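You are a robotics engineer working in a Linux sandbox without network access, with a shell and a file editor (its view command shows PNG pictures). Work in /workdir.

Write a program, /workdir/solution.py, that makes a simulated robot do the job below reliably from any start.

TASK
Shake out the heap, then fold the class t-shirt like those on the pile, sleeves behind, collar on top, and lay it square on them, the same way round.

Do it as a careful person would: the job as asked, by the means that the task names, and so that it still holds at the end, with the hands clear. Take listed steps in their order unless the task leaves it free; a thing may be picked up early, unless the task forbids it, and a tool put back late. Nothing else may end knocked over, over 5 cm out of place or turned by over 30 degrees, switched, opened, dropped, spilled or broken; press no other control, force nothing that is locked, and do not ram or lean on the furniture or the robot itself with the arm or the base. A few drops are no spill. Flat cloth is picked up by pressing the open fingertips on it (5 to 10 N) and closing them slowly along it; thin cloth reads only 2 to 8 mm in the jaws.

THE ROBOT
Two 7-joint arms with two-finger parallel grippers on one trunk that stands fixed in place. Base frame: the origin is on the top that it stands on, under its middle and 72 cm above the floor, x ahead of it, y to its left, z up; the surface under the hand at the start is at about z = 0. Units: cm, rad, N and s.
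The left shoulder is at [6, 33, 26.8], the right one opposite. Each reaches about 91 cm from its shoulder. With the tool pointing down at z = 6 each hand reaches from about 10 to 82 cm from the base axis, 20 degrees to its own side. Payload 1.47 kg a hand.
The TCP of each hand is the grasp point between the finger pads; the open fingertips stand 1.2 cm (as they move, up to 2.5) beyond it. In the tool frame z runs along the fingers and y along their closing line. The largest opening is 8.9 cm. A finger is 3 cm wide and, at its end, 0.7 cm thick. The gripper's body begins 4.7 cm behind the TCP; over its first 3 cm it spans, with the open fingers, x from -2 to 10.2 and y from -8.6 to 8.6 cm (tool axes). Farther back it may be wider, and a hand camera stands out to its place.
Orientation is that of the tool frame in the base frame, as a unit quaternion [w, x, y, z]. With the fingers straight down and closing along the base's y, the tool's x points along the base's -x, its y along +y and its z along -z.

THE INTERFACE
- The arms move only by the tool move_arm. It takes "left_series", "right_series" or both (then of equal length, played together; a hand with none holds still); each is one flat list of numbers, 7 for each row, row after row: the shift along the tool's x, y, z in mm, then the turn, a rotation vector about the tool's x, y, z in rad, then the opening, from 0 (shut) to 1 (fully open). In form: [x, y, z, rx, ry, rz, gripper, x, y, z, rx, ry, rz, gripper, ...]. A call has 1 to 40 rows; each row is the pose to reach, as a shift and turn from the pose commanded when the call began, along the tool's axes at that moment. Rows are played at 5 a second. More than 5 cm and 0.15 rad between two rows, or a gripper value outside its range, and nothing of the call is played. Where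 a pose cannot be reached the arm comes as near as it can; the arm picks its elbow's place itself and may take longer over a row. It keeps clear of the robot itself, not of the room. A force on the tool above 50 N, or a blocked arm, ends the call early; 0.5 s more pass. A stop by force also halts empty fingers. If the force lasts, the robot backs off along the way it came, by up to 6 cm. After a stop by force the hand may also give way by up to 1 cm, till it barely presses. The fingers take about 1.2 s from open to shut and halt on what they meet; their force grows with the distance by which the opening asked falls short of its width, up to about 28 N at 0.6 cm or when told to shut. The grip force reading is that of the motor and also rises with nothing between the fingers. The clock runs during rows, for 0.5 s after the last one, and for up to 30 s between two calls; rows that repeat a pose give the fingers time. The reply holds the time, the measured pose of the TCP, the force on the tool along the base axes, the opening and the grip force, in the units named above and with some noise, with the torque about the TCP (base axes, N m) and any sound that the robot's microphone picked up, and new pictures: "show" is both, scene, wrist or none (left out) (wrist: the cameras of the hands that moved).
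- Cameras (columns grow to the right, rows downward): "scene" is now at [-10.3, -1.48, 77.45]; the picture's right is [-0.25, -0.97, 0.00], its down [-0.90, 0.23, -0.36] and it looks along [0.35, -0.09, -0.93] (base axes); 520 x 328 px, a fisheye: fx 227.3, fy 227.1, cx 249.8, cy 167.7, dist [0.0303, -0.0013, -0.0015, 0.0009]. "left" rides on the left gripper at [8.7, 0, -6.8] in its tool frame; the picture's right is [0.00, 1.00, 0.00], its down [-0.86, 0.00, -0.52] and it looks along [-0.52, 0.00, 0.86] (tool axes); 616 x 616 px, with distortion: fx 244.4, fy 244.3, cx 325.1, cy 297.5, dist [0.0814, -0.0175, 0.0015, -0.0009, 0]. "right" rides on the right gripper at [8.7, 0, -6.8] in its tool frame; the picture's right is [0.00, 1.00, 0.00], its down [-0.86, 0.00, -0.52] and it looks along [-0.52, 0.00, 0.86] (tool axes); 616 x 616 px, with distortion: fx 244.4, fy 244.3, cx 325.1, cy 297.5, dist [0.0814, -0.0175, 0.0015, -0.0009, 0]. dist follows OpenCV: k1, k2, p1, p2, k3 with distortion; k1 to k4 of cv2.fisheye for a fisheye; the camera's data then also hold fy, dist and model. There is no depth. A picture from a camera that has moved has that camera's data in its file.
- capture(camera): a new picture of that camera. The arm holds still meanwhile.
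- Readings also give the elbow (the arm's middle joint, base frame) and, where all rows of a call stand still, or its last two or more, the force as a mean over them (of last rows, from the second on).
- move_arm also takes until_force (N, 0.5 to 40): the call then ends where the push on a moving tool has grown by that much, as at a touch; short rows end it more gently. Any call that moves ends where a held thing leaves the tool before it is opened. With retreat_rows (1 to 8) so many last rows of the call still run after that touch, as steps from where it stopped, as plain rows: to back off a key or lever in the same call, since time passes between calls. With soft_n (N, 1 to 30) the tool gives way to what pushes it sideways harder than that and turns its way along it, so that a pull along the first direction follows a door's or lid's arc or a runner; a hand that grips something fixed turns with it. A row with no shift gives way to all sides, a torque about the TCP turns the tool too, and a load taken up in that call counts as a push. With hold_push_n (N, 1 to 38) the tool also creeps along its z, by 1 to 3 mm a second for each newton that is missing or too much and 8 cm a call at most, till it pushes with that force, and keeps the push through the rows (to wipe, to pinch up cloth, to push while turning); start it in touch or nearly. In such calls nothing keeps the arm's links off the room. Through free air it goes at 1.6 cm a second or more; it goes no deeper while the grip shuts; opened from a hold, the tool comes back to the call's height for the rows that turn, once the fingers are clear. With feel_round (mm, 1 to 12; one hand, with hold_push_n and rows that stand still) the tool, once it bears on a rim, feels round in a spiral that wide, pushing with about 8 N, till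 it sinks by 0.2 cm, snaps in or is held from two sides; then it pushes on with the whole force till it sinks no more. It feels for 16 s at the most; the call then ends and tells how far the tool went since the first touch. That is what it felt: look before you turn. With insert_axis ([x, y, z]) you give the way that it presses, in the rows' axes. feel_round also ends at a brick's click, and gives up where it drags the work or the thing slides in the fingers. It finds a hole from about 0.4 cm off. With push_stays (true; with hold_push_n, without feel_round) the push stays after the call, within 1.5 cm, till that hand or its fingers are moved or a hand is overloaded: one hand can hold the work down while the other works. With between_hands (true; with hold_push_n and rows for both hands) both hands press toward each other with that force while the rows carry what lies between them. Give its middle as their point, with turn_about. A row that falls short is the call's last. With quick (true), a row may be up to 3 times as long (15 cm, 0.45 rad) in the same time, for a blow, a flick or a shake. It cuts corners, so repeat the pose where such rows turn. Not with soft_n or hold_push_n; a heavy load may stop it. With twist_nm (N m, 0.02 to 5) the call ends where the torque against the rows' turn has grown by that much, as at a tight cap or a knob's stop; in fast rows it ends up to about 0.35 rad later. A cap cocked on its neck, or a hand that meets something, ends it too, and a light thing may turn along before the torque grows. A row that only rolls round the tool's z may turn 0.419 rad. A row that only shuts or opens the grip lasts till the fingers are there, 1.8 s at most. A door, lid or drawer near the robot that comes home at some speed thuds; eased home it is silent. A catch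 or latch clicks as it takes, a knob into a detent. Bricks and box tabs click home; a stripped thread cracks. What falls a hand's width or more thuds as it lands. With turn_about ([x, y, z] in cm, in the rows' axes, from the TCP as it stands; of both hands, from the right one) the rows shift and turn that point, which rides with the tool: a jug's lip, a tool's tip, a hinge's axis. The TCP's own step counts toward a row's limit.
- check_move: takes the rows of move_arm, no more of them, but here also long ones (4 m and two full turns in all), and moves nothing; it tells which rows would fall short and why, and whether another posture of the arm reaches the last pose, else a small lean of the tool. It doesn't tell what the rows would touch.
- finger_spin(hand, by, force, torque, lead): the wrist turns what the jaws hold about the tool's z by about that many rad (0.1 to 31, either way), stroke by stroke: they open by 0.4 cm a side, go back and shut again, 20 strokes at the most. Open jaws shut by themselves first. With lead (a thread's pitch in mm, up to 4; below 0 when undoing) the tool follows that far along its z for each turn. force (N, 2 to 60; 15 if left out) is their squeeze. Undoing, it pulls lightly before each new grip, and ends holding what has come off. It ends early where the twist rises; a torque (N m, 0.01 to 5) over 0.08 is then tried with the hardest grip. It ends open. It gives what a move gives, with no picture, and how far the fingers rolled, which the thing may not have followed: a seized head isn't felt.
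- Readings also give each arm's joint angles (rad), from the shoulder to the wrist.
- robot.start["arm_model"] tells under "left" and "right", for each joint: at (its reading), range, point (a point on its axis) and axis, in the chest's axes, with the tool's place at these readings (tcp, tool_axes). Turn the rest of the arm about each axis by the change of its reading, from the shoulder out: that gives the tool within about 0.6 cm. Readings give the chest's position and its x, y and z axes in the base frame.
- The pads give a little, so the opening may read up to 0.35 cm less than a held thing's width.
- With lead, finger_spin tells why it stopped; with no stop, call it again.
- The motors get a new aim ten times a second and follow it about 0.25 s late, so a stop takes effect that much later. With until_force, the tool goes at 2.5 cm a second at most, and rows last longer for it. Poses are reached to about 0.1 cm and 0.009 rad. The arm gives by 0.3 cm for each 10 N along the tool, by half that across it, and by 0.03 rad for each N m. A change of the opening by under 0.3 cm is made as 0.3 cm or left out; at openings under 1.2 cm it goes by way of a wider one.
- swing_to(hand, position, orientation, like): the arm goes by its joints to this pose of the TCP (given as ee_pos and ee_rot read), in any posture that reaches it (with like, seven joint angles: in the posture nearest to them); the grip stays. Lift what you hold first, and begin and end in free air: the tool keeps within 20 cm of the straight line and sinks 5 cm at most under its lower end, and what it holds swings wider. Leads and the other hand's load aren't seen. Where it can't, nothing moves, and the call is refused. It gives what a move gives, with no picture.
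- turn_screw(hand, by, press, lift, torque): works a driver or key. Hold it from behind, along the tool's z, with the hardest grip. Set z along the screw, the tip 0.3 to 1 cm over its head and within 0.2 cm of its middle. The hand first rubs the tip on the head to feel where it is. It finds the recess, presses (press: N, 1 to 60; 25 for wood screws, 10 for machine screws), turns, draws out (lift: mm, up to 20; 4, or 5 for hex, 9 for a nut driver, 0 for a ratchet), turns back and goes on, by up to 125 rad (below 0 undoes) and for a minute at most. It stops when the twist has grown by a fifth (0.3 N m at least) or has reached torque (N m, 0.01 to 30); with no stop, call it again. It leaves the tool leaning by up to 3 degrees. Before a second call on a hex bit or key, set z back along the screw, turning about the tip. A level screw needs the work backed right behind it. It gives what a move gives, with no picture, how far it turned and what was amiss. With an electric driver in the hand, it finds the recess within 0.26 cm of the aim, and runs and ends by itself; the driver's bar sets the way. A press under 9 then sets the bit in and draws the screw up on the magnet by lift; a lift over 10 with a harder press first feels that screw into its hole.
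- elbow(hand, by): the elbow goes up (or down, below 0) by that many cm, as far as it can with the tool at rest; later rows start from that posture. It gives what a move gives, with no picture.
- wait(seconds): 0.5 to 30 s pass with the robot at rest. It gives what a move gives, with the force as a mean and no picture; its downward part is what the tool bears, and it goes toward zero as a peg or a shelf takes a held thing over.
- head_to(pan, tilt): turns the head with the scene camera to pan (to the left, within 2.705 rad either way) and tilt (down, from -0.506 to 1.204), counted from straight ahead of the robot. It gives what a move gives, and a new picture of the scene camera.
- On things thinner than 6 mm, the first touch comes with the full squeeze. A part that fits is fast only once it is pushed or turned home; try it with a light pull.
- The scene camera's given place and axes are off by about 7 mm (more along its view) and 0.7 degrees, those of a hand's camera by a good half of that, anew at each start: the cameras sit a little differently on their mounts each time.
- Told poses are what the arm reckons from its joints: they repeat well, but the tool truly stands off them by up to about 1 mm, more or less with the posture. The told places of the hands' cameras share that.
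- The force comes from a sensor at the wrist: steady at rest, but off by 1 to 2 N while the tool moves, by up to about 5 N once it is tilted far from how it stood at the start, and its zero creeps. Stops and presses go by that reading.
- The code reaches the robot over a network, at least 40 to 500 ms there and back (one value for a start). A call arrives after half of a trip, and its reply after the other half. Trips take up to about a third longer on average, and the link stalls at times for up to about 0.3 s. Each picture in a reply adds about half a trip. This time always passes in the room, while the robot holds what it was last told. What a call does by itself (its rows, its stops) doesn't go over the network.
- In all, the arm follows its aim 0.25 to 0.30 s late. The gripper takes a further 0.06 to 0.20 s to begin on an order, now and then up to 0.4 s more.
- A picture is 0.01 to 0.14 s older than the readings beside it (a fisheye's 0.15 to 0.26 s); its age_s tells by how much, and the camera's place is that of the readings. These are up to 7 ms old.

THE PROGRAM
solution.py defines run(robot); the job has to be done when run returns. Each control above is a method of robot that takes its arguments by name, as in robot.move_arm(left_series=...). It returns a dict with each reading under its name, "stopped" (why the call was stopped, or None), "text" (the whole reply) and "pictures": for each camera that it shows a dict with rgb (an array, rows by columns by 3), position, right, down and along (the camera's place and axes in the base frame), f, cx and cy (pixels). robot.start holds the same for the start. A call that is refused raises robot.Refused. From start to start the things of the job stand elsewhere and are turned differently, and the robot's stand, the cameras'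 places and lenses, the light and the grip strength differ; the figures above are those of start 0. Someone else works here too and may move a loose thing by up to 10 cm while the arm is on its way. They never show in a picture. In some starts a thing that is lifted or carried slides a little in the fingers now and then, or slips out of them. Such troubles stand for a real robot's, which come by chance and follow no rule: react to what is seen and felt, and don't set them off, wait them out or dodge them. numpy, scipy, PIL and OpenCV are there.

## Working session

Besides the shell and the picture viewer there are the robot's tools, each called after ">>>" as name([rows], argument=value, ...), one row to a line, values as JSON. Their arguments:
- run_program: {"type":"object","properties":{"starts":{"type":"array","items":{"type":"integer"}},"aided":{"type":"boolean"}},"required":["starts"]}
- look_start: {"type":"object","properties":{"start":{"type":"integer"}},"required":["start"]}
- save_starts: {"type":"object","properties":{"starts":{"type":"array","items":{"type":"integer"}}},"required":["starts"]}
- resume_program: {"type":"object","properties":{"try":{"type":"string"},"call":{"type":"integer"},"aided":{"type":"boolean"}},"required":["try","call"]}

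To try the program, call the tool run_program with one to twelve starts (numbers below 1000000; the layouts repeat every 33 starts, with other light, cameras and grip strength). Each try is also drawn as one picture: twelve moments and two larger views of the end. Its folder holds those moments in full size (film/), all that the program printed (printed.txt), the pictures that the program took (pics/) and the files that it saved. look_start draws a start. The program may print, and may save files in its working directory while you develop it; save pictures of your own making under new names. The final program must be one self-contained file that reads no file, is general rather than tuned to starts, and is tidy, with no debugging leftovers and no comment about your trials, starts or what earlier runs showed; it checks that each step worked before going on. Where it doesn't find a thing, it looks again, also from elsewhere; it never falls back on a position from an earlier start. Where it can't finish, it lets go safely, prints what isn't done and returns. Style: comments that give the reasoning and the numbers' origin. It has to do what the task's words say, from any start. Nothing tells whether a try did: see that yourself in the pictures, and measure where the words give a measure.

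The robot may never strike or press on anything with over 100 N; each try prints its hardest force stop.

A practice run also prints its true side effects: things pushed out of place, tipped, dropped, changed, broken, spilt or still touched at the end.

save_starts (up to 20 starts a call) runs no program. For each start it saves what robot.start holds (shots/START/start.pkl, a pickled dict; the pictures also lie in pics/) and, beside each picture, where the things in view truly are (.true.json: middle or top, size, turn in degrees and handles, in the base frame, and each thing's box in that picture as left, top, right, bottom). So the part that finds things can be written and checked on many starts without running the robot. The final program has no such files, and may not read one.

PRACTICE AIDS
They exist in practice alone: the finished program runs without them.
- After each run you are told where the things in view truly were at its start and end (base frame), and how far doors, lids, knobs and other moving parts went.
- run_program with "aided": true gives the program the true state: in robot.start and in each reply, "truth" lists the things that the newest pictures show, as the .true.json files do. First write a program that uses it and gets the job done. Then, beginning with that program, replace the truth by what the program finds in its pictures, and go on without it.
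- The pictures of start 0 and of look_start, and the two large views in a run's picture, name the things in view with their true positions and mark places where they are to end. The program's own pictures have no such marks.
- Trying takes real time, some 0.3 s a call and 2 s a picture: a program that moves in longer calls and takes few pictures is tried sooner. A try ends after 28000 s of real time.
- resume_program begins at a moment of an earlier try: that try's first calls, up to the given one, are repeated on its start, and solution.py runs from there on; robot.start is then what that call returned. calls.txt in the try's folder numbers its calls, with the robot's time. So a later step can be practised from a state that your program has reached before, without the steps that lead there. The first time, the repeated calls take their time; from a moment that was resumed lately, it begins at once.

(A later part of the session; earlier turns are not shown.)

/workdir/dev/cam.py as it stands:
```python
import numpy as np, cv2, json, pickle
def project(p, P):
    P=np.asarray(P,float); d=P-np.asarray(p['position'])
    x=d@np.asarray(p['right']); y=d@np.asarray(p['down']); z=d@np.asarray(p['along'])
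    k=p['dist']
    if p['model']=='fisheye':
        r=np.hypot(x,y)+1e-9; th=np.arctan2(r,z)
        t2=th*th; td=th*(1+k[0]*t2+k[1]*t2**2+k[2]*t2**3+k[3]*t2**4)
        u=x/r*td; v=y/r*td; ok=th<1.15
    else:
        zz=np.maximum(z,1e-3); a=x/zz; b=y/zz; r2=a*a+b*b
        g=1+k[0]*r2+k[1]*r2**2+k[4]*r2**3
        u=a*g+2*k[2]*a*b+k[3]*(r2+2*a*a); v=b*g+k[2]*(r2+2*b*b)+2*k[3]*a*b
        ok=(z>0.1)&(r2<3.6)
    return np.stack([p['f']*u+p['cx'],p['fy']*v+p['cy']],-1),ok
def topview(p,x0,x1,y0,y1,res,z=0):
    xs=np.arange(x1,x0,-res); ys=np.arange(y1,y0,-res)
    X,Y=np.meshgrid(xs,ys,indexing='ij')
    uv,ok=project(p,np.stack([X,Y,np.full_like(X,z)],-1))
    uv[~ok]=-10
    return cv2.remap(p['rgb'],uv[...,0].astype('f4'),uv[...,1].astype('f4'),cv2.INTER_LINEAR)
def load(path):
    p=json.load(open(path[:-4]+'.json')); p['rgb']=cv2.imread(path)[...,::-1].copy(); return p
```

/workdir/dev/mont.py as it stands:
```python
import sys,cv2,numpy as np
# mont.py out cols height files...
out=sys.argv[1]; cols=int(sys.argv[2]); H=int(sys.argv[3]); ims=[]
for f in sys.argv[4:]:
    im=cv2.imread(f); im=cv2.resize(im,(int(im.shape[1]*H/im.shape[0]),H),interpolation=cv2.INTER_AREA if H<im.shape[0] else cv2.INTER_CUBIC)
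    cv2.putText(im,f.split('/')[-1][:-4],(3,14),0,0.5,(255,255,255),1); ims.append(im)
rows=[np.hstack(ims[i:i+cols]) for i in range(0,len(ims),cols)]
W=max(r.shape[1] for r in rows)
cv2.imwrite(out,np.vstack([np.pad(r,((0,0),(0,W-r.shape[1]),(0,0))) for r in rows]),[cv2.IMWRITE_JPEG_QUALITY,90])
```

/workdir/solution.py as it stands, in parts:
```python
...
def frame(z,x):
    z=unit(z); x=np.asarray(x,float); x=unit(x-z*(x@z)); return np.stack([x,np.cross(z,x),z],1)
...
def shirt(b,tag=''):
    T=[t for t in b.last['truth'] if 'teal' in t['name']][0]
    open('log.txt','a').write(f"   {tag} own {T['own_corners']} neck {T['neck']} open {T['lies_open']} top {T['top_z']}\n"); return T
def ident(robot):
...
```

View /workdir/v/a.jpg

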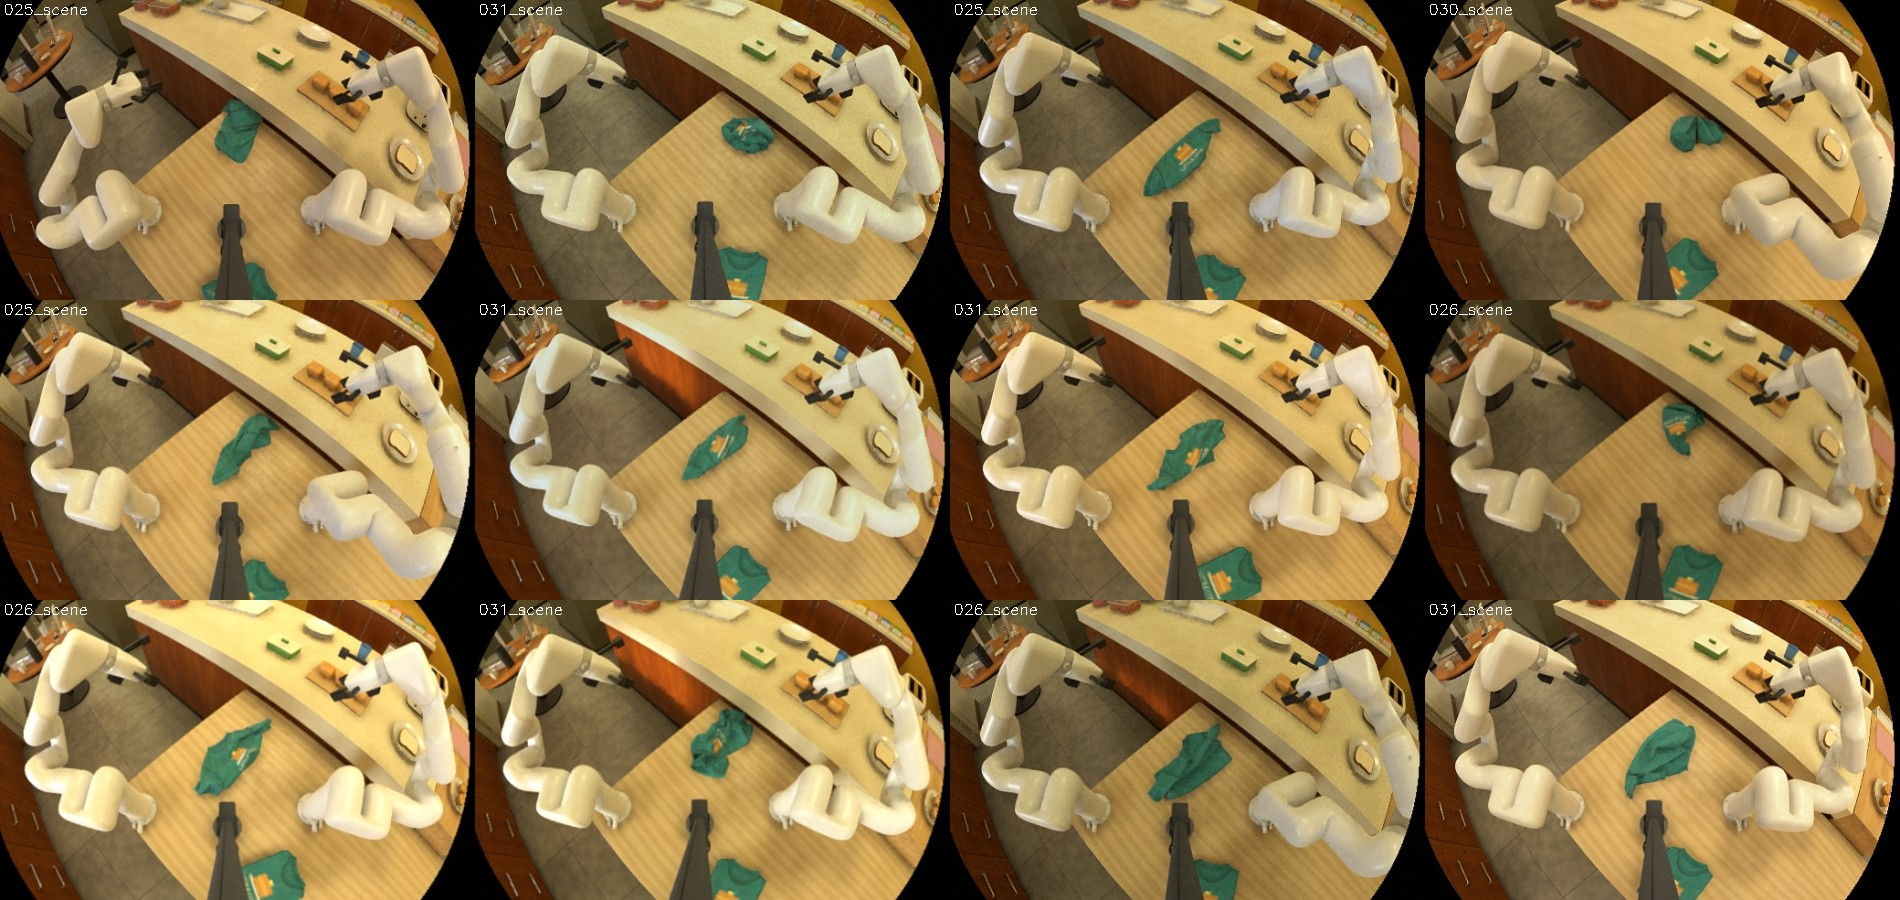

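```bash
cd /workdir; for r in runs/006*; do echo $r $(grep -B1 held $r/log.txt | head -1 | grep -o " w[0-9.]*" | tr -d '\n') $(grep held $r/log.txt); done;  python3 dev/mont.py v/a.jpg 4 300 $(for r in runs/006*; do ls $r/pics/*scene.png | tail -n6 | head -n1; done); cut -c1-220 runs/006_start5/log.txt | tail -n 22
```

```text
runs/006_start10 10 [193 t=27.3] go l 46.1,0.9,58.9 w0.0 F0.8,-0.1,-1.6 q-0.5,-0.3,0.6,2.0,-1.2,-0.9,1.3 r 32.9,-4.2,74.9 w8.52 F-0.3,0.4,0.5 q0.8,-0.8,-0.0,2.1,-0.0,0.2,0.0 stopped in row 1 (left hand): the held thing left the tool; the commanded pose is now the measured one held own [[33.0, 4.9, 0.2], [37.3, -3.2, 0.1], [60.9, 0.6, 0.9], [58.8, 1.2, -5.2]] neck [45.3, -1.8, 1.8] open 0.32 top 5.2
runs/006_start12 16 [390 t=47.7] go l 16.4,8.4,53.9 w0.0 F0.1,0.0,-0.2 q1.5,-1.0,0.0,2.1,-0.4,1.4,0.6 r 42.3,-16.1,53.2 w0.31 F-0.3,0.0,-0.7 q2.1,-0.6,-1.2,1.2,-0.1,1.9,-1.4 stopped in row 14 (left hand): the held thing left the tool; the commanded pose is now the measured one held own [[40.1, -13.9, 11.4], [48.6, -14.0, 10.8], [49.9, -18.2, 29.3], [36.8, -13.8, 31.4]] neck [42.7, -15.4, 48.7] open 0.1 top 53.1
runs/006_start13 w0.47 w0.19 held own [[17.7, 9.3, 46.2], [26.6, -1.2, 27.2], [43.3, -17.9, 49.7], [15.1, 10.6, 48.3]] neck [29.4, -2.4, 37.5] open 0.24 top 53.0
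runs/006_start15 15 [395 t=41.0] go l 19.6,6.6,58.6 w0.0 F0.1,-0.3,0.4 q1.5,-0.9,-0.0,2.1,-0.5,1.3,0.6 r 40.5,-13.2,57.4 w0.8 F0.5,0.6,-0.2 q0.4,-0.1,-0.2,1.4,0.7,1.9,-1.7 stopped in row 12 (left hand): the held thing left the tool; the commanded pose is now the measured one held own [[38.3, -12.7, 40.5], [37.3, -20.1, 30.3], [38.4, -11.5, 58.1], [32.6, -15.1, 55.8]] neck [39.9, -14.1, 54.0] open 0.15 top 62.4
runs/006_start16 w0.17 w0.53 held own [[45.5, -22.3, 34.0], [42.6, -14.1, 34.7], [17.9, -0.8, 45.2], [43.2, -17.9, 48.9]] neck [22.5, -3.5, 44.3] open 0.2 top 50.6
runs/006_start18 w0.2 w0.35 held own [[33.7, -9.0, 42.5], [39.0, -11.8, 44.0], [43.9, -18.5, 47.3], [18.2, 7.7, 47.1]] neck [28.3, 0.8, 42.7] open 0.21 top 53.2
runs/006_start3 w0.36 w0.48 held own [[31.6, -7.9, 25.5], [44.6, -19.2, 45.7], [42.3, -16.9, 47.6], [15.9, 9.6, 47.8]] neck [33.2, -1.9, 37.3] open 0.26 top 53.5
runs/006_start4 w0.2 w0.47 held own [[49.8, -20.5, 30.3], [48.6, -20.5, 39.9], [34.7, -7.2, 44.2], [41.3, -15.6, 47.8]] neck [18.8, 6.8, 49.0] open 0.16 top 52.9 20 [438 t=50.1] go l 13.9,10.1,16.8 w0.0 F-0.1,-0.1,-0.2 q2.6,-2.0,-0.7,3.2,-1.4,2.1,1.6 r 43.8,-18.6,16.0 w0.47 F-0.9,-0.6,-0.2 q1.9,-1.2,-1.4,2.2,-0.8,1.4,-1.4 stopped in row 4 (left hand): the held thing left the tool; the commanded pose is now the measured one
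runs/006_start5 w0.52 w0.2 held own [[16.3, 9.8, 46.6], [29.5, 1.8, 28.0], [43.4, -18.0, 50.3], [15.0, 10.5, 48.4]] neck [35.1, 2.4, 40.4] open 0.3 top 53.3
runs/006_start6 w0.16 w0.4 held own [[46.9, -17.5, 27.4], [49.1, -21.2, 38.9], [30.5, -2.9, 39.2], [23.6, -2.3, 23.2]] neck [19.9, 7.7, 46.3] open 0.15 top 51.4
runs/006_start8 w0.29 w0.29 held own [[35.8, -13.0, 12.4], [17.6, 10.7, 16.9], [15.9, 9.6, 47.5], [42.6, -17.0, 48.2]] neck [33.5, -4.6, 36.7] open 0.2 top 51.1
runs/006_start9 w0.41 w0.41 held own [[31.6, -14.5, 47.3], [43.5, -17.8, 48.1], [43.3, -17.8, 49.7], [15.0, 10.7, 49.0]] neck [23.2, -10.9, 44.3] open 0.3 top 52.8
10 [174 t=26.6] go l 31.1,1.4,53.5 w0.52 F-0.9,-0.1,-2.2 q-0.4,-0.9,0.4,2.5,-1.2,-1.1,1.5 r 33.0,-4.3,74.9 w8.88 F0.3,0.6,-0.6 q0.8,-0.8,-0.0,2.1,-0.0,0.2,0.0 
11 [193 t=28.2] go l 31.1,1.4,53.5 w0.52 F-1.1,0.0,-2.1 q-0.4,-0.9,0.4,2.5,-1.2,-1.1,1.5 r 33.0,-24.0,71.9 w8.88 F0.1,0.9,-0.1 q1.0,-1.2,-0.3,2.2,-0.1,0.5,-0.3 
12 [242 t=32.4] go l 32.9,-3.9,85.0 w0.52 F-1.1,-0.2,-2.8 q1.6,-0.5,-0.4,1.5,-0.7,0.5,0.4 r 33.0,-24.0,45.1 w8.88 F0.1,0.5,0.0 q0.7,-1.8,-0.7,3.1,-0.1,0.3,-0.5 
    own [[35.1, -5.6, 83.9], [35.9, -3.1, 64.2], [35.6, -5.9, 45.1], [33.6, -4.6, 83.8]] neck [42.0, -2.0, 68.1] open 0.09 top 88.7
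13 [258 t=34.0] go l 32.9,-3.9,85.0 w0.52 F-1.1,-0.2,-2.8 q1.6,-0.5,-0.4,1.5,-0.7,0.5,0.4 r 30.8,-11.0,46.2 w8.88 F0.4,0.3,0.6 q0.9,-1.3,-0.2,3.1,-0.1,-0.2,-0.1 
    own [[35.0, -5.6, 83.8], [35.7, -3.2, 64.1], [34.8, -6.1, 45.1], [33.6, -4.6, 83.8]] neck [42.0, -1.9, 68.1] open 0.09 top 88.7
14 [269 t=35.3] go l 32.9,-3.9,85.0 w0.52 F-1.0,0.0,-2.9 q1.6,-0.5,-0.4,1.5,-0.7,0.5,0.4 r 35.2,-5.7,46.0 w5.32 F0.2,0.4,0.4 q0.9,-0.8,-0.2,3.0,-0.0,-0.6,-0.1 
15 [285 t=37.1] go l 32.9,-3.9,85.0 w0.52 F-1.0,-0.1,-2.8 q1.6,-0.5,-0.4,1.5,-0.7,0.5,0.4 r 35.2,-5.8,46.1 w0.2 F0.1,0.3,0.1 q0.9,-0.8,-0.2,3.0,-0.0,-0.6,-0.1 
    own [[35.0, -5.6, 83.9], [35.6, -3.3, 64.1], [34.7, -6.4, 45.1], [33.6, -4.6, 83.8]] neck [41.9, -2.4, 68.0] open 0.09 top 88.7
16 [350 t=41.4] go l 15.2,10.1,49.9 w0.52 F-0.3,0.2,-1.5 q1.5,-1.0,0.0,2.2,-0.4,1.5,0.7 r 42.7,-17.3,50.0 w0.2 F-0.2,0.2,-0.5 q2.3,-0.7,-1.2,1.2,-0.4,2.1,-1.4 
   held own [[16.3, 9.8, 46.6], [29.5, 1.8, 28.0], [43.4, -18.0, 50.3], [15.0, 10.5, 48.4]] neck [35.1, 2.4, 40.4] open 0.3 top 53.3
17 [368 t=43.3] go l 9.5,4.6,36.0 w0.52 F-0.3,0.2,-1.5 q1.5,-1.0,0.2,2.6,-0.3,1.2,0.9 r 37.1,-22.9,36.0 w0.2 F-0.2,0.2,-0.4 q1.8,-1.1,-0.9,2.0,-0.5,1.8,-1.3 
    own [[10.5, 4.4, 32.7], [23.4, -4.0, 13.9], [37.8, -23.6, 36.3], [9.3, 5.0, 34.5]] neck [29.5, -3.2, 26.5] open 0.3 top 39.2
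18 [381 t=44.7] head l 9.5,4.6,36.1 w0.52 F-0.4,0.2,-1.4 q1.5,-1.0,0.2,2.6,-0.3,1.2,0.9 r 37.1,-22.9,36.0 w0.2 F0.0,0.0,-0.6 q1.8,-1.1,-0.9,2.0,-0.5,1.8,-1.3 
19 [394 t=46.2] go l 9.5,4.5,27.9 w0.52 F-0.2,0.3,-1.3 q1.5,-1.1,0.2,2.8,-0.3,1.0,1.0 r 37.1,-23.0,27.9 w0.2 F-0.4,0.1,-0.3 q1.7,-1.2,-1.0,2.2,-0.6,1.7,-1.4 
20 [422 t=48.6] go l 14.5,9.6,16.8 w0.52 F-0.4,0.2,-1.1 q2.6,-2.0,-0.8,3.2,-1.5,2.1,1.5 r 42.8,-17.3,15.2 w0.2 F-0.1,0.0,-0.4 q2.0,-1.2,-1.4,2.2,-0.8,1.4,-1.4 
21 [433 t=49.4] go l 14.7,9.6,16.8 w0.52 F-0.3,0.2,-1.4 q2.6,-2.0,-0.8,3.2,-1.5,2.1,1.5 r 44.6,-15.5,13.2 w0.2 F0.0,0.0,-0.5 q2.1,-1.2,-1.5,2.1,-0.9,1.4,-1.4 
    own [[15.7, 9.3, 13.5], [26.9, 1.0, 0.2], [45.3, -16.2, 13.4], [14.4, 10.0, 15.3]] neck [34.2, 3.9, 5.3] open 0.3 top 18.5
22 [450 t=51.1] go l 14.7,9.6,16.8 w4.4 F-0.5,0.4,-0.9 q2.6,-2.0,-0.8,3.2,-1.5,2.1,1.5 r 44.6,-15.5,13.2 w4.4 F-0.2,0.0,-0.5 q2.1,-1.2,-1.5,2.1,-0.9,1.4,-1.4 
23 [460 t=54.3] go l 40.0,25.1,34.9 w8.88 F-0.4,0.4,-1.0 q1.7,-1.7,-0.7,2.5,-1.1,1.6,0.3 r 28.9,-3.6,25.1 w8.88 F-0.3,0.2,-0.4 q1.6,-0.9,-0.6,2.8,-0.8,0.7,0.6 
   laid own [[14.6, 12.9, 0.2], [27.9, 0.7, 0.2], [47.6, -18.6, 1.1], [12.8, 11.0, 1.4]] neck [35.8, 3.3, 0.2] open 0.38 top 4.9
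24 [465 t=57.0] go l 40.0,25.1,34.9 w8.88 F-0.4,0.3,-1.0 q1.7,-1.7,-0.7,2.5,-1.1,1.6,0.3 r 35.0,-35.0,35.0 w8.88 F0.1,0.3,-0.1 q1.2,-1.6,-0.7,2.4,-0.7,1.6,-0.2 
```

View /workdir/v/a.jpg

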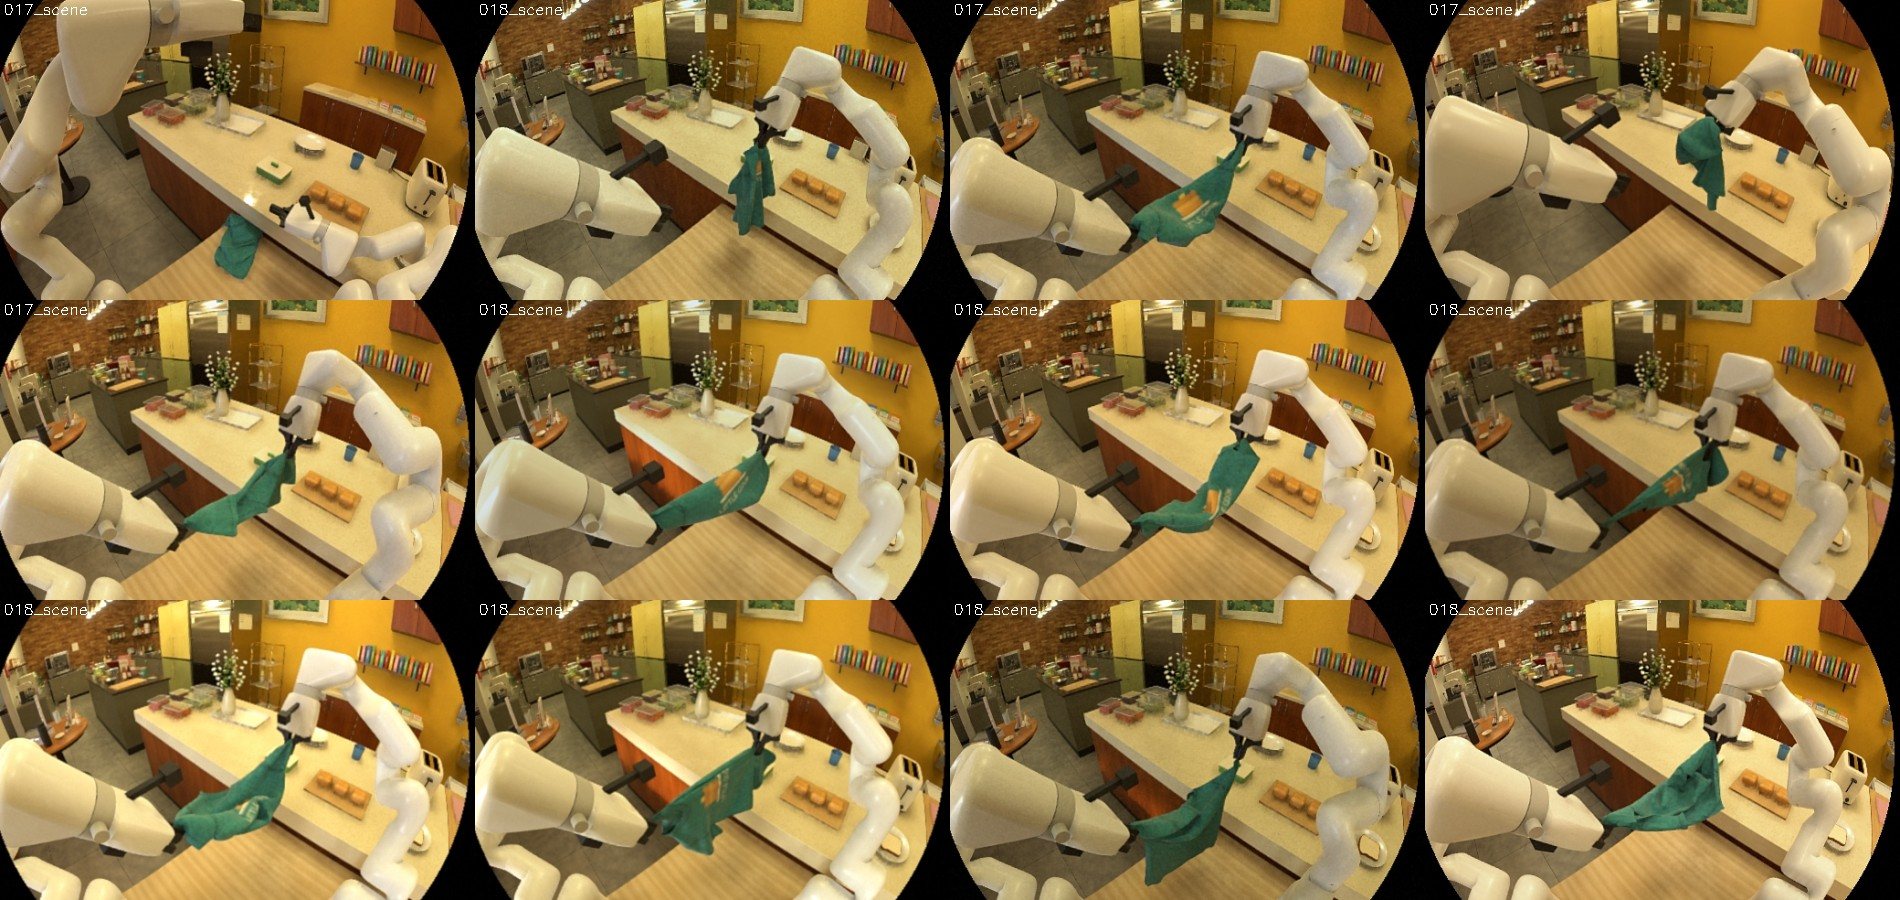

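```bash
cd /workdir; cat > dev/t1.py <<'E'
from cam import *
def uvview(p,z,res=0.25):
    us=np.arange(55,-55,-res); vs=np.arange(20,100,res)
    Uu,Vv=np.meshgrid(us,vs,indexing='ij')
    uv,ok=project(p,np.stack([(Uu+Vv)/2**.5,(Uu-Vv)/2**.5,np.full_like(Uu,z)],-1)); uv[~ok]=-10
    im=cv2.remap(p['rgb'],uv[...,0].astype('f4'),uv[...,1].astype('f4'),cv2.INTER_LINEAR)[...,::-1].copy()
    for g in range(20,100,10): cv2.line(im,(int((g-20)/res),0),(int((g-20)/res),12),(255,0,0),1); cv2.putText(im,str(g),(int((g-20)/res),24),0,.4,(255,0,0))
    return im
a=load('runs/004_start1/pics/003_scene.png'); b=load('runs/004_start1/pics/014_right.png'); c=load('runs/004_start1/pics/009_left.png')
rows=[np.hstack([uvview(p,z) for p in (a,b,c)]) for z in (0,20)]
cv2.imwrite('v/a.jpg',np.hstack(rows))
E
python3 dev/t1.py
```

```text
(no output)
```

View /workdir/v/a.jpg

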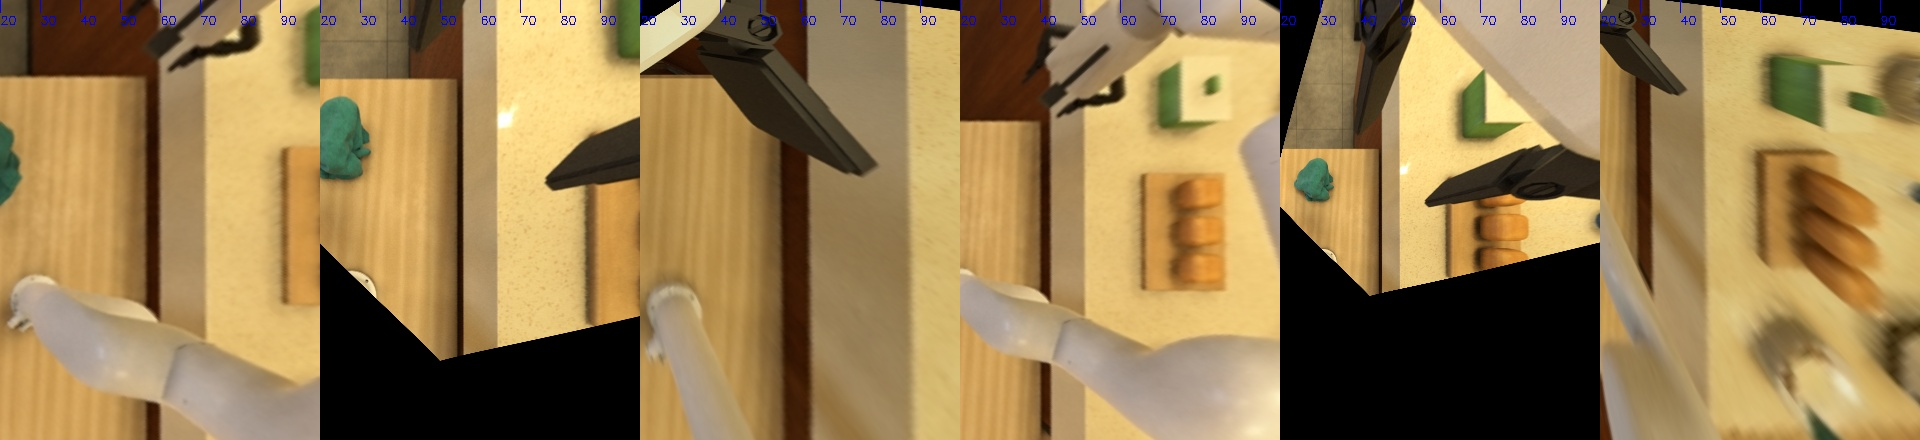

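```bash
cd /workdir; mkdir -p src; cat > src/a_base.py <<'E'
import numpy as np
import cv2
from scipy import ndimage, optimize
from scipy.spatial.transform import Rotation

UP = np.array([0.0, 0.0, 1.0])
HANDS = ("left", "right")
OTHER = {"left": "right", "right": "left"}
SHOULDER = {"left": np.array([6.0, 33.0, 26.8]), "right": np.array([6.0, -33.0, 26.8])}
MAX_OPENING = 8.9


def unit(v):
    v = np.asarray(v, float)
    return v / (np.linalg.norm(v, axis=-1, keepdims=True) + 1e-12)


def wrap(angle):
    return (angle + np.pi) % (2 * np.pi) - np.pi


def heading(v):
    v = np.asarray(v, float)
    return np.arctan2(v[..., 1], v[..., 0])


def along(angle):
    return np.stack([np.cos(angle), np.sin(angle)], -1)


def left_of(v):
    v = np.asarray(v, float)
    return np.stack([-v[..., 1], v[..., 0]], -1)


def at_height(xy, z):
    xy = np.asarray(xy, float)[..., :2]
    return np.concatenate([xy, np.broadcast_to(np.asarray(z, float)[..., None], xy.shape[:-1] + (1,))], -1)


# ---------------------------------------------------------------- cameras

def project(pic, points):
    """Pixels of base-frame points, and whether the picture shows them."""
    d = np.asarray(points, float) - pic["position"]
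    x, y, z = d @ pic["right"], d @ pic["down"], d @ pic["along"]
    k = pic["dist"]
    if pic["model"] == "fisheye":
        r = np.hypot(x, y) + 1e-9
        angle = np.arctan2(r, z)
        bent = angle * np.polyval([k[3], k[2], k[1], k[0], 1.0], angle ** 2)
        u, v = x / r * bent, y / r * bent
        seen = angle < 1.05  # the lens goes black a little beyond this
    else:
        a, b = x / np.maximum(z, 1e-3), y / np.maximum(z, 1e-3)
        r2 = a * a + b * b
        gain = np.polyval([k[4], k[1], k[0], 1.0], r2)
        u = a * gain + 2 * k[2] * a * b + k[3] * (r2 + 2 * a * a)
        v = b * gain + k[2] * (r2 + 2 * b * b) + 2 * k[3] * a * b
        seen = (z > 0.1) & (r2 < 3.2)  # the picture's corners; beyond, the polynomial turns back
    px = np.stack([pic["f"] * u + pic["cx"], pic["fy"] * v + pic["cy"]], -1)
    rows, cols = pic["rgb"].shape[:2]
    seen &= (px[..., 0] > 1) & (px[..., 0] < cols - 2) & (px[..., 1] > 1) & (px[..., 1] < rows - 2)
    return px, seen


# ---------------------------------------------------------------- moving

def tool_axes(camera_heading, lean=(0.0, 0.0)):
    """Fingers down, the camera's side toward a heading; then the fingertips swung out by lean (rad)."""
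    c, s = np.cos(camera_heading), np.sin(camera_heading)
    upright = np.array([[c, s, 0.0], [s, -c, 0.0], [0.0, 0.0, -1.0]])
    return Rotation.from_rotvec([lean[1], -lean[0], 0.0]).as_matrix() @ upright


def bearing(hand, p):
    return heading(np.asarray(p, float)[..., :2] - SHOULDER[hand][:2])


class Pose:
    """A hand's place, the heading of its camera side, its lean and its opening in cm."""

    def __init__(self, p, turn, lean=(0.0, 0.0), opening=0.0):
        self.p, self.turn = np.array(p, float), float(turn)
        self.lean, self.opening = np.array(lean, float), float(opening)

    def but(self, **changes):
        return Pose(**{**vars(self), **changes})

    def shifted(self, by):
        return self.but(p=self.p + by)

    def toward(self, other, t):
        return Pose(**{k: v + (vars(other)[k] - v) * t for k, v in vars(self).items()})

    def axes(self):
        return tool_axes(self.turn, self.lean)


class Arms:
    """Moves the hands through poses given in the base frame."""

    def __init__(self, robot):
        self.robot, self.now = robot, robot.start
        self.asked = {h: self.now[h + "_grip_width"] for h in HANDS}

    def call(self, name, **arguments):
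        self.now = getattr(self.robot, name)(**arguments)
        return self.now

    def width(self, hand):
        return self.now[hand + "_grip_width"]

    def measured(self, hand):
        w, x, y, z = self.now[hand + "_ee_rot"]
        return np.array(self.now[hand + "_ee_pos"], float), Rotation.from_quat([x, y, z, w]).as_matrix()

    def pose(self, hand):
        p, axes = self.measured(hand)
        lean = unit(axes[:2, 2]) * np.arccos(np.clip(-axes[2, 2], -1, 1))
        upright = Rotation.from_rotvec([-lean[1], lean[0], 0.0]).as_matrix() @ axes
        # The last joint reads zero with the camera facing away from the shoulder; it tells which
        # of the headings a full turn apart the wrist is really at.
        roll = self.now[hand + "_joint angles"][6] * (1 if hand == "left" else -1)
        guess = bearing(hand, p) + roll
        return Pose(p, guess + wrap(heading(upright[:, 0]) - guess), lean, self.asked[hand])

    def go(self, step=4.8, rest=0, **arguments):
        """left, right: a Pose or a list of them, played together, at most step cm a row."""
        ways = {h: arguments.pop(h) for h in HANDS if h in arguments}
        ways = {h: [self.pose(h)] + (w if isinstance(w, list) else [w]) for h, w in ways.items()}
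        legs = max(len(w) for w in ways.values())
        ways = {h: w + w[-1:] * (legs - len(w)) for h, w in ways.items()}
        most_turn = 0.42 if arguments.get("quick") else 0.14
        rows = {h: [] for h in ways}
        for i in range(1, legs):
            count = 1
            for w in ways.values():
                a, b = w[i - 1], w[i]
                swing = np.hypot(b.turn - a.turn, np.linalg.norm(b.lean - a.lean))
                count = max(count, np.linalg.norm(b.p - a.p) / step, swing / most_turn)
            count = int(np.ceil(count - 0.01))
            for h, w in ways.items():
                rows[h] += [w[i - 1].toward(w[i], (k + 1) / count) for k in range(count)]
        return self.play({h: r + r[-1:] * rest for h, r in rows.items()}, **arguments)

    def play(self, rows, show=None, **options):
        """Sends rows as they are; False where the robot stopped."""
        total = len(next(iter(rows.values())))
        for first in range(0, total, 40):
            series = {}
            for hand, poses in rows.items():
                p, axes = self.measured(hand)
                numbers = []
                for pose in poses[first:first + 40]:
                    numbers += [*(10 * axes.T @ (pose.p - p)),
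                                *Rotation.from_matrix(axes.T @ pose.axes()).as_rotvec(),
                                np.clip(pose.opening / MAX_OPENING, 0, 1)]
                    self.asked[hand] = pose.opening
                series[hand + "_series"] = [round(float(n), 4) for n in numbers]
            if show and first + 40 >= total:
                series["show"] = show
            if self.call("move_arm", **series, **options)["stopped"]:
                return False
        return True

    def picture(self, camera):
        return self.robot.capture(camera=camera)["pictures"][camera]
E
cat > dev/dbg.py <<'E'

# ---- development only
import time, pickle
_T0 = time.time(); _N = [0]
def LOG(*a):
    open('log.txt', 'a').write(' '.join(str(x) for x in a) + '\n')
def F(a, k=1): return ','.join(f'{v:.{k}f}' for v in np.ravel(a))
_call = Arms.call
def _logged(self, name, **kw):
    l = _call(self, name, **kw); _N[0] += 1
    import sys
    fr = sys._getframe(1); names = []
    while fr and len(names) < 2:
        if fr.f_code.co_name not in ('go', 'play', 'call'): names.append(fr.f_code.co_name)
        fr = fr.f_back
    LOG(f"{_N[0]} [{time.time()-_T0:.0f} t={l['t']:.1f}] {'<'.join(names)} " + ' '.join(f"{h[0].upper()} {F(l[h+'_ee_pos'])} w{l[h+'_grip_width']} F{l[h+'_wrist_force'][2]:.0f} q{F(l[h+'_joint angles'])}" for h in HANDS), (l.get('stopped') or '')[:150], ' '.join(x[:200] for x in l['text'].split('\n') if 'short' in x))
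    return l
Arms.call = _logged
def truth(r, tag=''):
    T = [t for t in r.get('truth', []) if 'teal' in t['name']]
    if not T: return None
    T = T[0]; LOG(f"   truth {tag} own {T['own_corners']} neck {T['neck']} open {T['lies_open']} top {T['top_z']}"); return T
def ident(robot):
    for s in range(36):
        d = pickle.load(open(f'/workdir/shots/{s}/start.pkl', 'rb'))
        if np.allclose(d['left_ee_pos'], robot.start['left_ee_pos'], atol=.1) and np.allclose(d['right_ee_pos'], robot.start['right_ee_pos'], atol=.1): return s
U = np.array([1, 1, 0]) / 2 ** .5; V = np.array([1, -1, 0]) / 2 ** .5
def uv(u, v, z): return U * u + V * v + UP * z
E
cat > dev/e7.py <<'E'
def near_turn(hand, p, closing, prefer=None):
    b = bearing(hand, p); t = heading(closing) + np.pi / 2
    c = [b + wrap(t - b), b + wrap(t + np.pi - b)]
    return min(c, key=lambda x: abs(x - (b if prefer is None else prefer)))
def pinch(a, poses, w=3.0):
    a.go(**{h: [p.but(p=at_height(p.p, 9), opening=w), p.but(p=at_height(p.p, 3.0), opening=w)] for h, p in poses.items()})
    rows = {h: [a.pose(h).but(opening=o) for o in [w, w, w, w * .75, w * .5, w * .25, 0, 0]] for h in poses}
    a.play(rows, hold_push_n=7, show='wrist')
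def reachmap(a, robot):
    a.go(left=Pose([38, 25, 35], 0, opening=3), right=Pose([38, -25, 35], 0, opening=3), quick=True, step=9)
    for h in HANDS: a.call('elbow', hand=h, by=20)
    for pan in (0, 2.1, -2.1, 2.7, -2.7): a.call('head_to', pan=pan, tilt=1.2)
    def check(h, ways):
        p, ax = a.measured(h); n = []
        for q in ways: n += [*(10 * ax.T @ (q.p - p)), *Rotation.from_matrix(ax.T @ q.axes()).as_rotvec(), .3]
        try: t = robot.check_move(**{h + '_series': [float(x) for x in n]})['text']
        except robot.Refused as e: t = 'REF ' + str(e)
        LOG('check', h, [F(q.p, 0) for q in ways[-1:]], len(ways), t.replace('\n', ' | ')[:700])
    S = SHOULDER['right']
    for z in (2.5, 15, 30, 45):
        for turn in (0, 1.57):
            check('right', [Pose(at_height(S[:2] + along(.5) * r, z), .5 + turn) for r in range(30, 10, -1)])
    for turn in (-1.57, 0, -3):
        check('left', [Pose([x, -11, 2.5], turn) for x in range(24, -4, -2)])
        check('left', [Pose([x, -5, 2.5], turn) for x in range(24, -4, -2)])
    for z in (15, 30, 45):
      for r in (18, 22, 26):
        for off in (0, 1.57, -1.57):
            check('right', [Pose(at_height(S[:2] + along(t) * r, z), t + off) for t in np.arange(.4, 2.65, .2)])
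    check('right', [Pose([35, -10, z], .5) for z in range(46, 70, 2)])
def run(robot):
    a = Arms(robot); sid = ident(robot)
    if sid in (0, 1): return reachmap(a, robot)
    across = sid % 2
    T = truth(robot.start); c = np.array(T['centre']); g = c + [3, 0, 0]
    a.call('head_to', pan=0, tilt=1.0)
    park = Pose([36, 24, 35], -0.3, opening=3)
    a.go(left=park, right=Pose(at_height(g, 22), bearing('right', g), opening=5), quick=True, step=9)
    for h in HANDS: a.call('elbow', hand=h, by=20)
    a.go(right=a.pose('right').but(p=at_height(g, 9)))
    a.go(right=[a.pose('right').but(opening=o) for o in (3.5, 2, 0, 0)])
    def drag():
        p = a.pose('right')
        a.go(right=[p.but(p=p.p + [3, 0, 22]), Pose([27, 6, 52], 1.0)], rest=2, show='scene'); truth(a.now, 'hang')
        a.go(right=[Pose([28, 4, 42], 1.0), Pose([38, -24, 8], 1.2), Pose([39, -27, 4], 1.2)], show='scene')
        C = np.array(truth(a.now, 'dragged')['own_corners']); p = a.pose('right').p
        k = np.argmax(np.linalg.norm(C - p, axis=1)); return k, C[k], unit((C[k] - p)[:2])
    def grip(h, tip, d):
        p = tip[:2] - d * 1.5
        return Pose(at_height(p, 3), near_turn(h, p, left_of(d) if across else d))
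    k1, tip, d = drag()
    a.go(right=[a.pose('right').but(opening=4)] * 3 + [a.pose('right').but(opening=3).shifted(UP * 14)])
    pinch(a, {'right': grip('right', tip, d)})
    k2, tip, d = drag()
    pinch(a, {'left': grip('left', tip, d)})
    held = {'right': k1, 'left': k2}; LOG('held', held)
    def line(mid, ang, half, z): return {'left': Pose(at_height(np.array(mid) + along(ang) * half, z), ang - np.pi / 2 - (0.8 if across else 0)), 'right': Pose(at_height(np.array(mid) - along(ang) * half, z), ang - np.pi / 2 + (0.8 if across else 0))}
    half = np.linalg.norm((a.pose('left').p - a.pose('right').p)[:2]) / 2
    a.go(**{h: a.pose(h).but(p=at_height(a.pose(h).p, 42)) for h in HANDS}, rest=2, show='scene'); truth(a.now, 'diag')
    if set(held.values()) != {2, 3}:
        h = 'left' if held['left'] < 2 else 'right'; k = 5 - held[OTHER[h]]
        if k > 3: return
        P = {x: a.pose(x) for x in HANDS}
        a.go(**{x: [P[x].shifted([-9, -3, -14]), P[x].but(p=at_height(P[x].p + [4, 0, 0], 8))] for x in HANDS}, show='both')
        C = np.array(truth(a.now, 'flaps')['own_corners']); tip = C[k]
        a.go(**{h: [a.pose(h).but(opening=4)] * 3 + [a.pose(h).but(opening=3).shifted(UP * 12)]}, show='scene')
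        T = truth(a.now, 'rel'); tip = np.array(T['own_corners'][k])
        pinch(a, {h: grip(h, tip, unit((tip - T['centre'])[:2]))})
    a.go(**{h: a.pose(h).shifted(UP * 15 + [4, 0, 0]) for h in HANDS})
    def line(u, half, z): return {'left': Pose(uv(u, 24.5 - half, z), .8 if not across else -.8), 'right': Pose(uv(u, 24.5 + half, z), .8 if not across else 2.3)}
    a.go(**line(24, 19, 46), rest=3, show='scene'); truth(a.now, 'sleeves')
    L = [line(16, 19, 44), line(13, 19, 32), line(20, 19, 16), line(31, 19.5, 4)]
    a.go(**{h: [l[h] for l in L] for h in HANDS}, show='scene'); truth(a.now, 'laid')
    a.go(**{h: [a.pose(h).but(opening=4)] * 3 + [a.pose(h).but(opening=4).shifted(UP * 14)] for h in HANDS})
    a.go(left=park, right=Pose(uv(16, 24, 30) + [3, 3, 0], .8, lean=along(.8) * .5, opening=8.9), show='both'); truth(a.now, 'end')
E
cat src/a_base.py dev/dbg.py dev/e7.py > solution.py
```

```text
(no output)
```

>>> run_program(starts=[0,1,3,4,5,6,8,9,10,12,13,18], aided=true)

```text
start 0: the program ran to its end; ended at 23 s after 50 calls; force stops 0; side effects: none; picture: runs/007_start0/film.png
truly, at the start (base frame, cm): teal class t-shirt middle [43.2, -37.4, 3.2], its own corners (two of the hem, then the upper outer ends) [[49.1, -32.0, 0.1], [44.0, -37.2, 0.1], [33.1, -32.9, 0.1], [52.3, -39.9, 0.1]], the middle of its top edge [35.3, -40.9, 0.5], 21% lying open; folded class t-shirt middle [29.6, -9.4, 5.2], turned 141.0 degrees; folded class t-shirt middle [29.7, -9.9, 3.1], turned 142.0 degrees; folded class t-shirt middle [29.1, -9.9, 1.0], turned 140.0 degrees
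truly, at the end (base frame, cm): teal class t-shirt middle [43.2, -37.4, 3.2], its own corners (two of the hem, then the upper outer ends) [[49.1, -32.0, 0.1], [44.0, -37.2, 0.1], [33.1, -32.9, 0.1], [52.3, -39.9, 0.1]], the middle of its top edge [35.3, -40.9, 0.5], 21% lying open; folded class t-shirt middle [29.6, -9.4, 5.2], turned 141.0 degrees; folded class t-shirt middle [29.7, -9.9, 3.1], turned 142.0 degrees; folded class t-shirt middle [29.1, -9.9, 1.0], turned 140.0 degrees

start 1: the program ran to its end; ended at 23 s after 50 calls; force stops 0; side effects: none; picture: runs/007_start1/film.png
truly, at the start (base frame, cm): teal class t-shirt middle [20.2, 1.6, 3.2], its own corners (two of the hem, then the upper outer ends) [[14.1, 6.7, 0.1], [20.0, 2.3, 0.1], [17.2, -9.0, 0.1], [21.4, 11.0, 0.1]], the middle of its top edge [24.9, -5.7, 0.5], 21% lying open
truly, at the end (base frame, cm): teal class t-shirt middle [20.2, 1.6, 3.2], its own corners (two of the hem, then the upper outer ends) [[14.1, 6.7, 0.1], [20.0, 2.3, 0.1], [17.2, -9.0, 0.1], [21.4, 11.0, 0.1]], the middle of its top edge [24.9, -5.7, 0.5], 21% lying open

start 3: the program ran to its end; ended at 79 s after 25 calls; force stops 1, the hardest at 50 N; side effects: none; picture: runs/007_start3/film.png
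truly, at the start (base frame, cm): teal class t-shirt middle [29.6, 9.5, 3.2], its own corners (two of the hem, then the upper outer ends) [[23.9, 15.0, 0.1], [29.4, 10.2, 0.1], [25.7, -0.9, 0.1], [31.5, 18.7, 0.1]], the middle of its top edge [33.6, 1.8, 0.5], 21% lying open
truly, at the end (base frame, cm): teal class t-shirt middle [23.6, 9.8, 1.6], its own corners (two of the hem, then the upper outer ends) [[19.7, 9.4, 2.8], [10.5, 9.7, 0.2], [13.2, -4.0, 0.1], [34.2, 26.0, -0.6]], the middle of its top edge [33.3, 2.2, 3.7], 45% lying open

start 4: the program ran to its end; ended at 65 s after 21 calls; force stops 0; side effects: none; picture: runs/007_start4/film.png
truly, at the start (base frame, cm): teal class t-shirt middle [24.2, 5.4, 3.2], its own corners (two of the hem, then the upper outer ends) [[16.6, 7.9, 0.1], [23.7, 5.9, 0.1], [25.1, -5.6, 0.1], [21.9, 14.5, 0.1]], the middle of its top edge [31.1, 0.2, 0.5], 20% lying open
truly, at the end (base frame, cm): teal class t-shirt middle [14.8, 7.2, 3.0], its own corners (two of the hem, then the upper outer ends) [[16.9, 12.5, 0.8], [7.0, 4.6, 0.2], [13.2, 9.2, 7.7], [21.4, 8.8, 0.1]], the middle of its top edge [21.4, 8.0, 1.1], 18% lying open

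start 5: the program ran to its end; ended at 75 s after 25 calls; force stops 1, the hardest at 50 N; side effects: none; picture: runs/007_start5/film.png
truly, at the start (base frame, cm): teal class t-shirt middle [26.0, 4.0, 3.2], its own corners (two of the hem, then the upper outer ends) [[21.2, 10.3, 0.1], [26.0, 4.8, 0.1], [20.6, -5.6, 0.1], [29.3, 12.9, 0.1]], the middle of its top edge [28.9, -4.2, 0.5], 21% lying open
truly, at the end (base frame, cm): teal class t-shirt middle [32.5, -2.4, 1.3], its own corners (two of the hem, then the upper outer ends) [[28.5, 6.1, 0.2], [17.1, 11.6, 0.2], [15.0, -3.9, 0.1], [55.7, -8.4, 0.1]], the middle of its top edge [37.4, -13.6, 0.2], 52% lying open

start 6: the program ran to its end; ended at 69 s after 21 calls; force stops 3, the hardest at 50 N; side effects: none; picture: runs/007_start6/film.png
truly, at the start (base frame, cm): teal class t-shirt middle [19.7, 10.1, 3.2], its own corners (two of the hem, then the upper outer ends) [[13.1, 14.5, 0.1], [19.4, 10.8, 0.1], [17.6, -0.8, 0.1], [20.0, 19.6, 0.1]], the middle of its top edge [25.0, 3.2, 0.5], 20% lying open
truly, at the end (base frame, cm): teal class t-shirt middle [28.3, -3.0, 1.4], its own corners (two of the hem, then the upper outer ends) [[35.1, -23.8, 0.2], [22.6, -0.9, 0.2], [12.4, 11.2, 1.0], [38.5, -13.7, 2.3]], the middle of its top edge [24.7, 5.8, 2.4], 42% lying open

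start 8: the program ran to its end; ended at 76 s after 21 calls; force stops 3, the hardest at 50 N; side effects: none; picture: runs/007_start8/film.png
truly, at the start (base frame, cm): teal class t-shirt middle [18.1, 14.7, 3.2], its own corners (two of the hem, then the upper outer ends) [[12.9, 20.7, 0.1], [18.0, 15.4, 0.1], [13.4, 4.7, 0.1], [20.8, 23.8, 0.1]], the middle of its top edge [21.5, 6.7, 0.5], 21% lying open
truly, at the end (base frame, cm): teal class t-shirt middle [32.4, -2.0, 1.2], its own corners (two of the hem, then the upper outer ends) [[33.8, -19.0, 0.4], [15.2, 2.2, 0.3], [18.9, 15.1, 1.0], [49.3, -14.3, 0.7]], the middle of its top edge [29.1, -5.4, 2.2], 46% lying open

start 9: the program ran to its end; ended at 83 s after 25 calls; force stops 1, the hardest at 50 N; side effects: none; picture: runs/007_start9/film.png
truly, at the start (base frame, cm): teal class t-shirt middle [16.9, 7.4, 3.2], its own corners (two of the hem, then the upper outer ends) [[10.5, 12.1, 0.1], [16.6, 8.1, 0.1], [14.4, -3.4, 0.1], [17.5, 16.8, 0.1]], the middle of its top edge [21.9, 0.3, 0.5], 21% lying open
truly, at the end (base frame, cm): teal class t-shirt middle [45.7, -20.4, 2.7], its own corners (two of the hem, then the upper outer ends) [[48.2, -21.2, 1.4], [36.1, -12.3, 0.9], [50.3, -17.3, 0.1], [52.0, -7.2, 0.7]], the middle of its top edge [41.4, -19.1, 2.4], 21% lying open

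start 10: the program ran to its end; ended at 76 s after 21 calls; force stops 3, the hardest at 50 N; side effects: none; picture: runs/007_start10/film.png
truly, at the start (base frame, cm): teal class t-shirt middle [16.6, 11.2, 3.2], its own corners (two of the hem, then the upper outer ends) [[9.7, 15.2, 0.1], [16.2, 11.9, 0.1], [15.3, 0.3, 0.1], [16.3, 20.7, 0.1]], the middle of its top edge [22.3, 4.7, 0.5], 21% lying open
truly, at the end (base frame, cm): teal class t-shirt middle [31.1, -4.2, 1.4], its own corners (two of the hem, then the upper outer ends) [[35.0, -19.2, 0.2], [15.7, 1.5, 0.2], [17.7, 11.6, 0.8], [42.4, -15.3, 2.8]], the middle of its top edge [28.6, -4.4, 3.5], 39% lying open

start 12: the program ran to its end; ended at 63 s after 21 calls; force stops 0; side effects: none; picture: runs/007_start12/film.png
truly, at the start (base frame, cm): teal class t-shirt middle [17.4, 10.4, 3.2], its own corners (two of the hem, then the upper outer ends) [[11.7, 15.9, 0.1], [17.2, 11.1, 0.1], [13.4, 0.1, 0.1], [19.4, 19.6, 0.1]], the middle of its top edge [21.3, 2.6, 0.5], 21% lying open
truly, at the end (base frame, cm): teal class t-shirt middle [33.2, -1.6, 1.1], its own corners (two of the hem, then the upper outer ends) [[34.1, -18.8, 0.6], [15.1, 1.7, 0.2], [25.1, 19.0, 0.9], [53.0, -9.4, 1.3]], the middle of its top edge [35.8, 5.1, 1.4], 55% lying open

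start 13: the program ran to its end; ended at 77 s after 25 calls; force stops 1, the hardest at 52 N; side effects: none; picture: runs/007_start13/film.png
truly, at the start (base frame, cm): teal class t-shirt middle [29.5, 9.0, 3.2], its own corners (two of the hem, then the upper outer ends) [[26.2, 16.2, 0.1], [29.6, 9.7, 0.1], [22.1, 0.8, 0.1], [34.7, 16.9, 0.1]], the middle of its top edge [30.5, 0.3, 0.5], 21% lying open
truly, at the end (base frame, cm): teal class t-shirt middle [16.0, 7.9, 2.4], its own corners (two of the hem, then the upper outer ends) [[18.7, 7.0, 2.5], [18.0, 8.3, 0.3], [9.9, 7.9, 0.1], [19.0, 0.1, 5.3]], the middle of its top edge [7.6, 3.4, 2.7], 26% lying open

start 18: the program ran to its end; ended at 74 s after 21 calls; force stops 1, the hardest at 50 N; side effects: none; picture: runs/007_start18/film.png
truly, at the start (base frame, cm): teal class t-shirt middle [26.2, 10.6, 3.2], its own corners (two of the hem, then the upper outer ends) [[21.4, 16.9, 0.1], [26.2, 11.4, 0.1], [20.9, 1.0, 0.1], [29.5, 19.5, 0.1]], the middle of its top edge [29.1, 2.4, 0.5], 21% lying open
truly, at the end (base frame, cm): teal class t-shirt middle [34.1, 0.7, 1.0], its own corners (two of the hem, then the upper outer ends) [[33.8, -17.1, 0.2], [15.9, 3.6, 0.2], [23.9, 18.1, 0.1], [53.2, -9.6, 0.5]], the middle of its top edge [33.7, 1.1, 3.3], 53% lying open
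```

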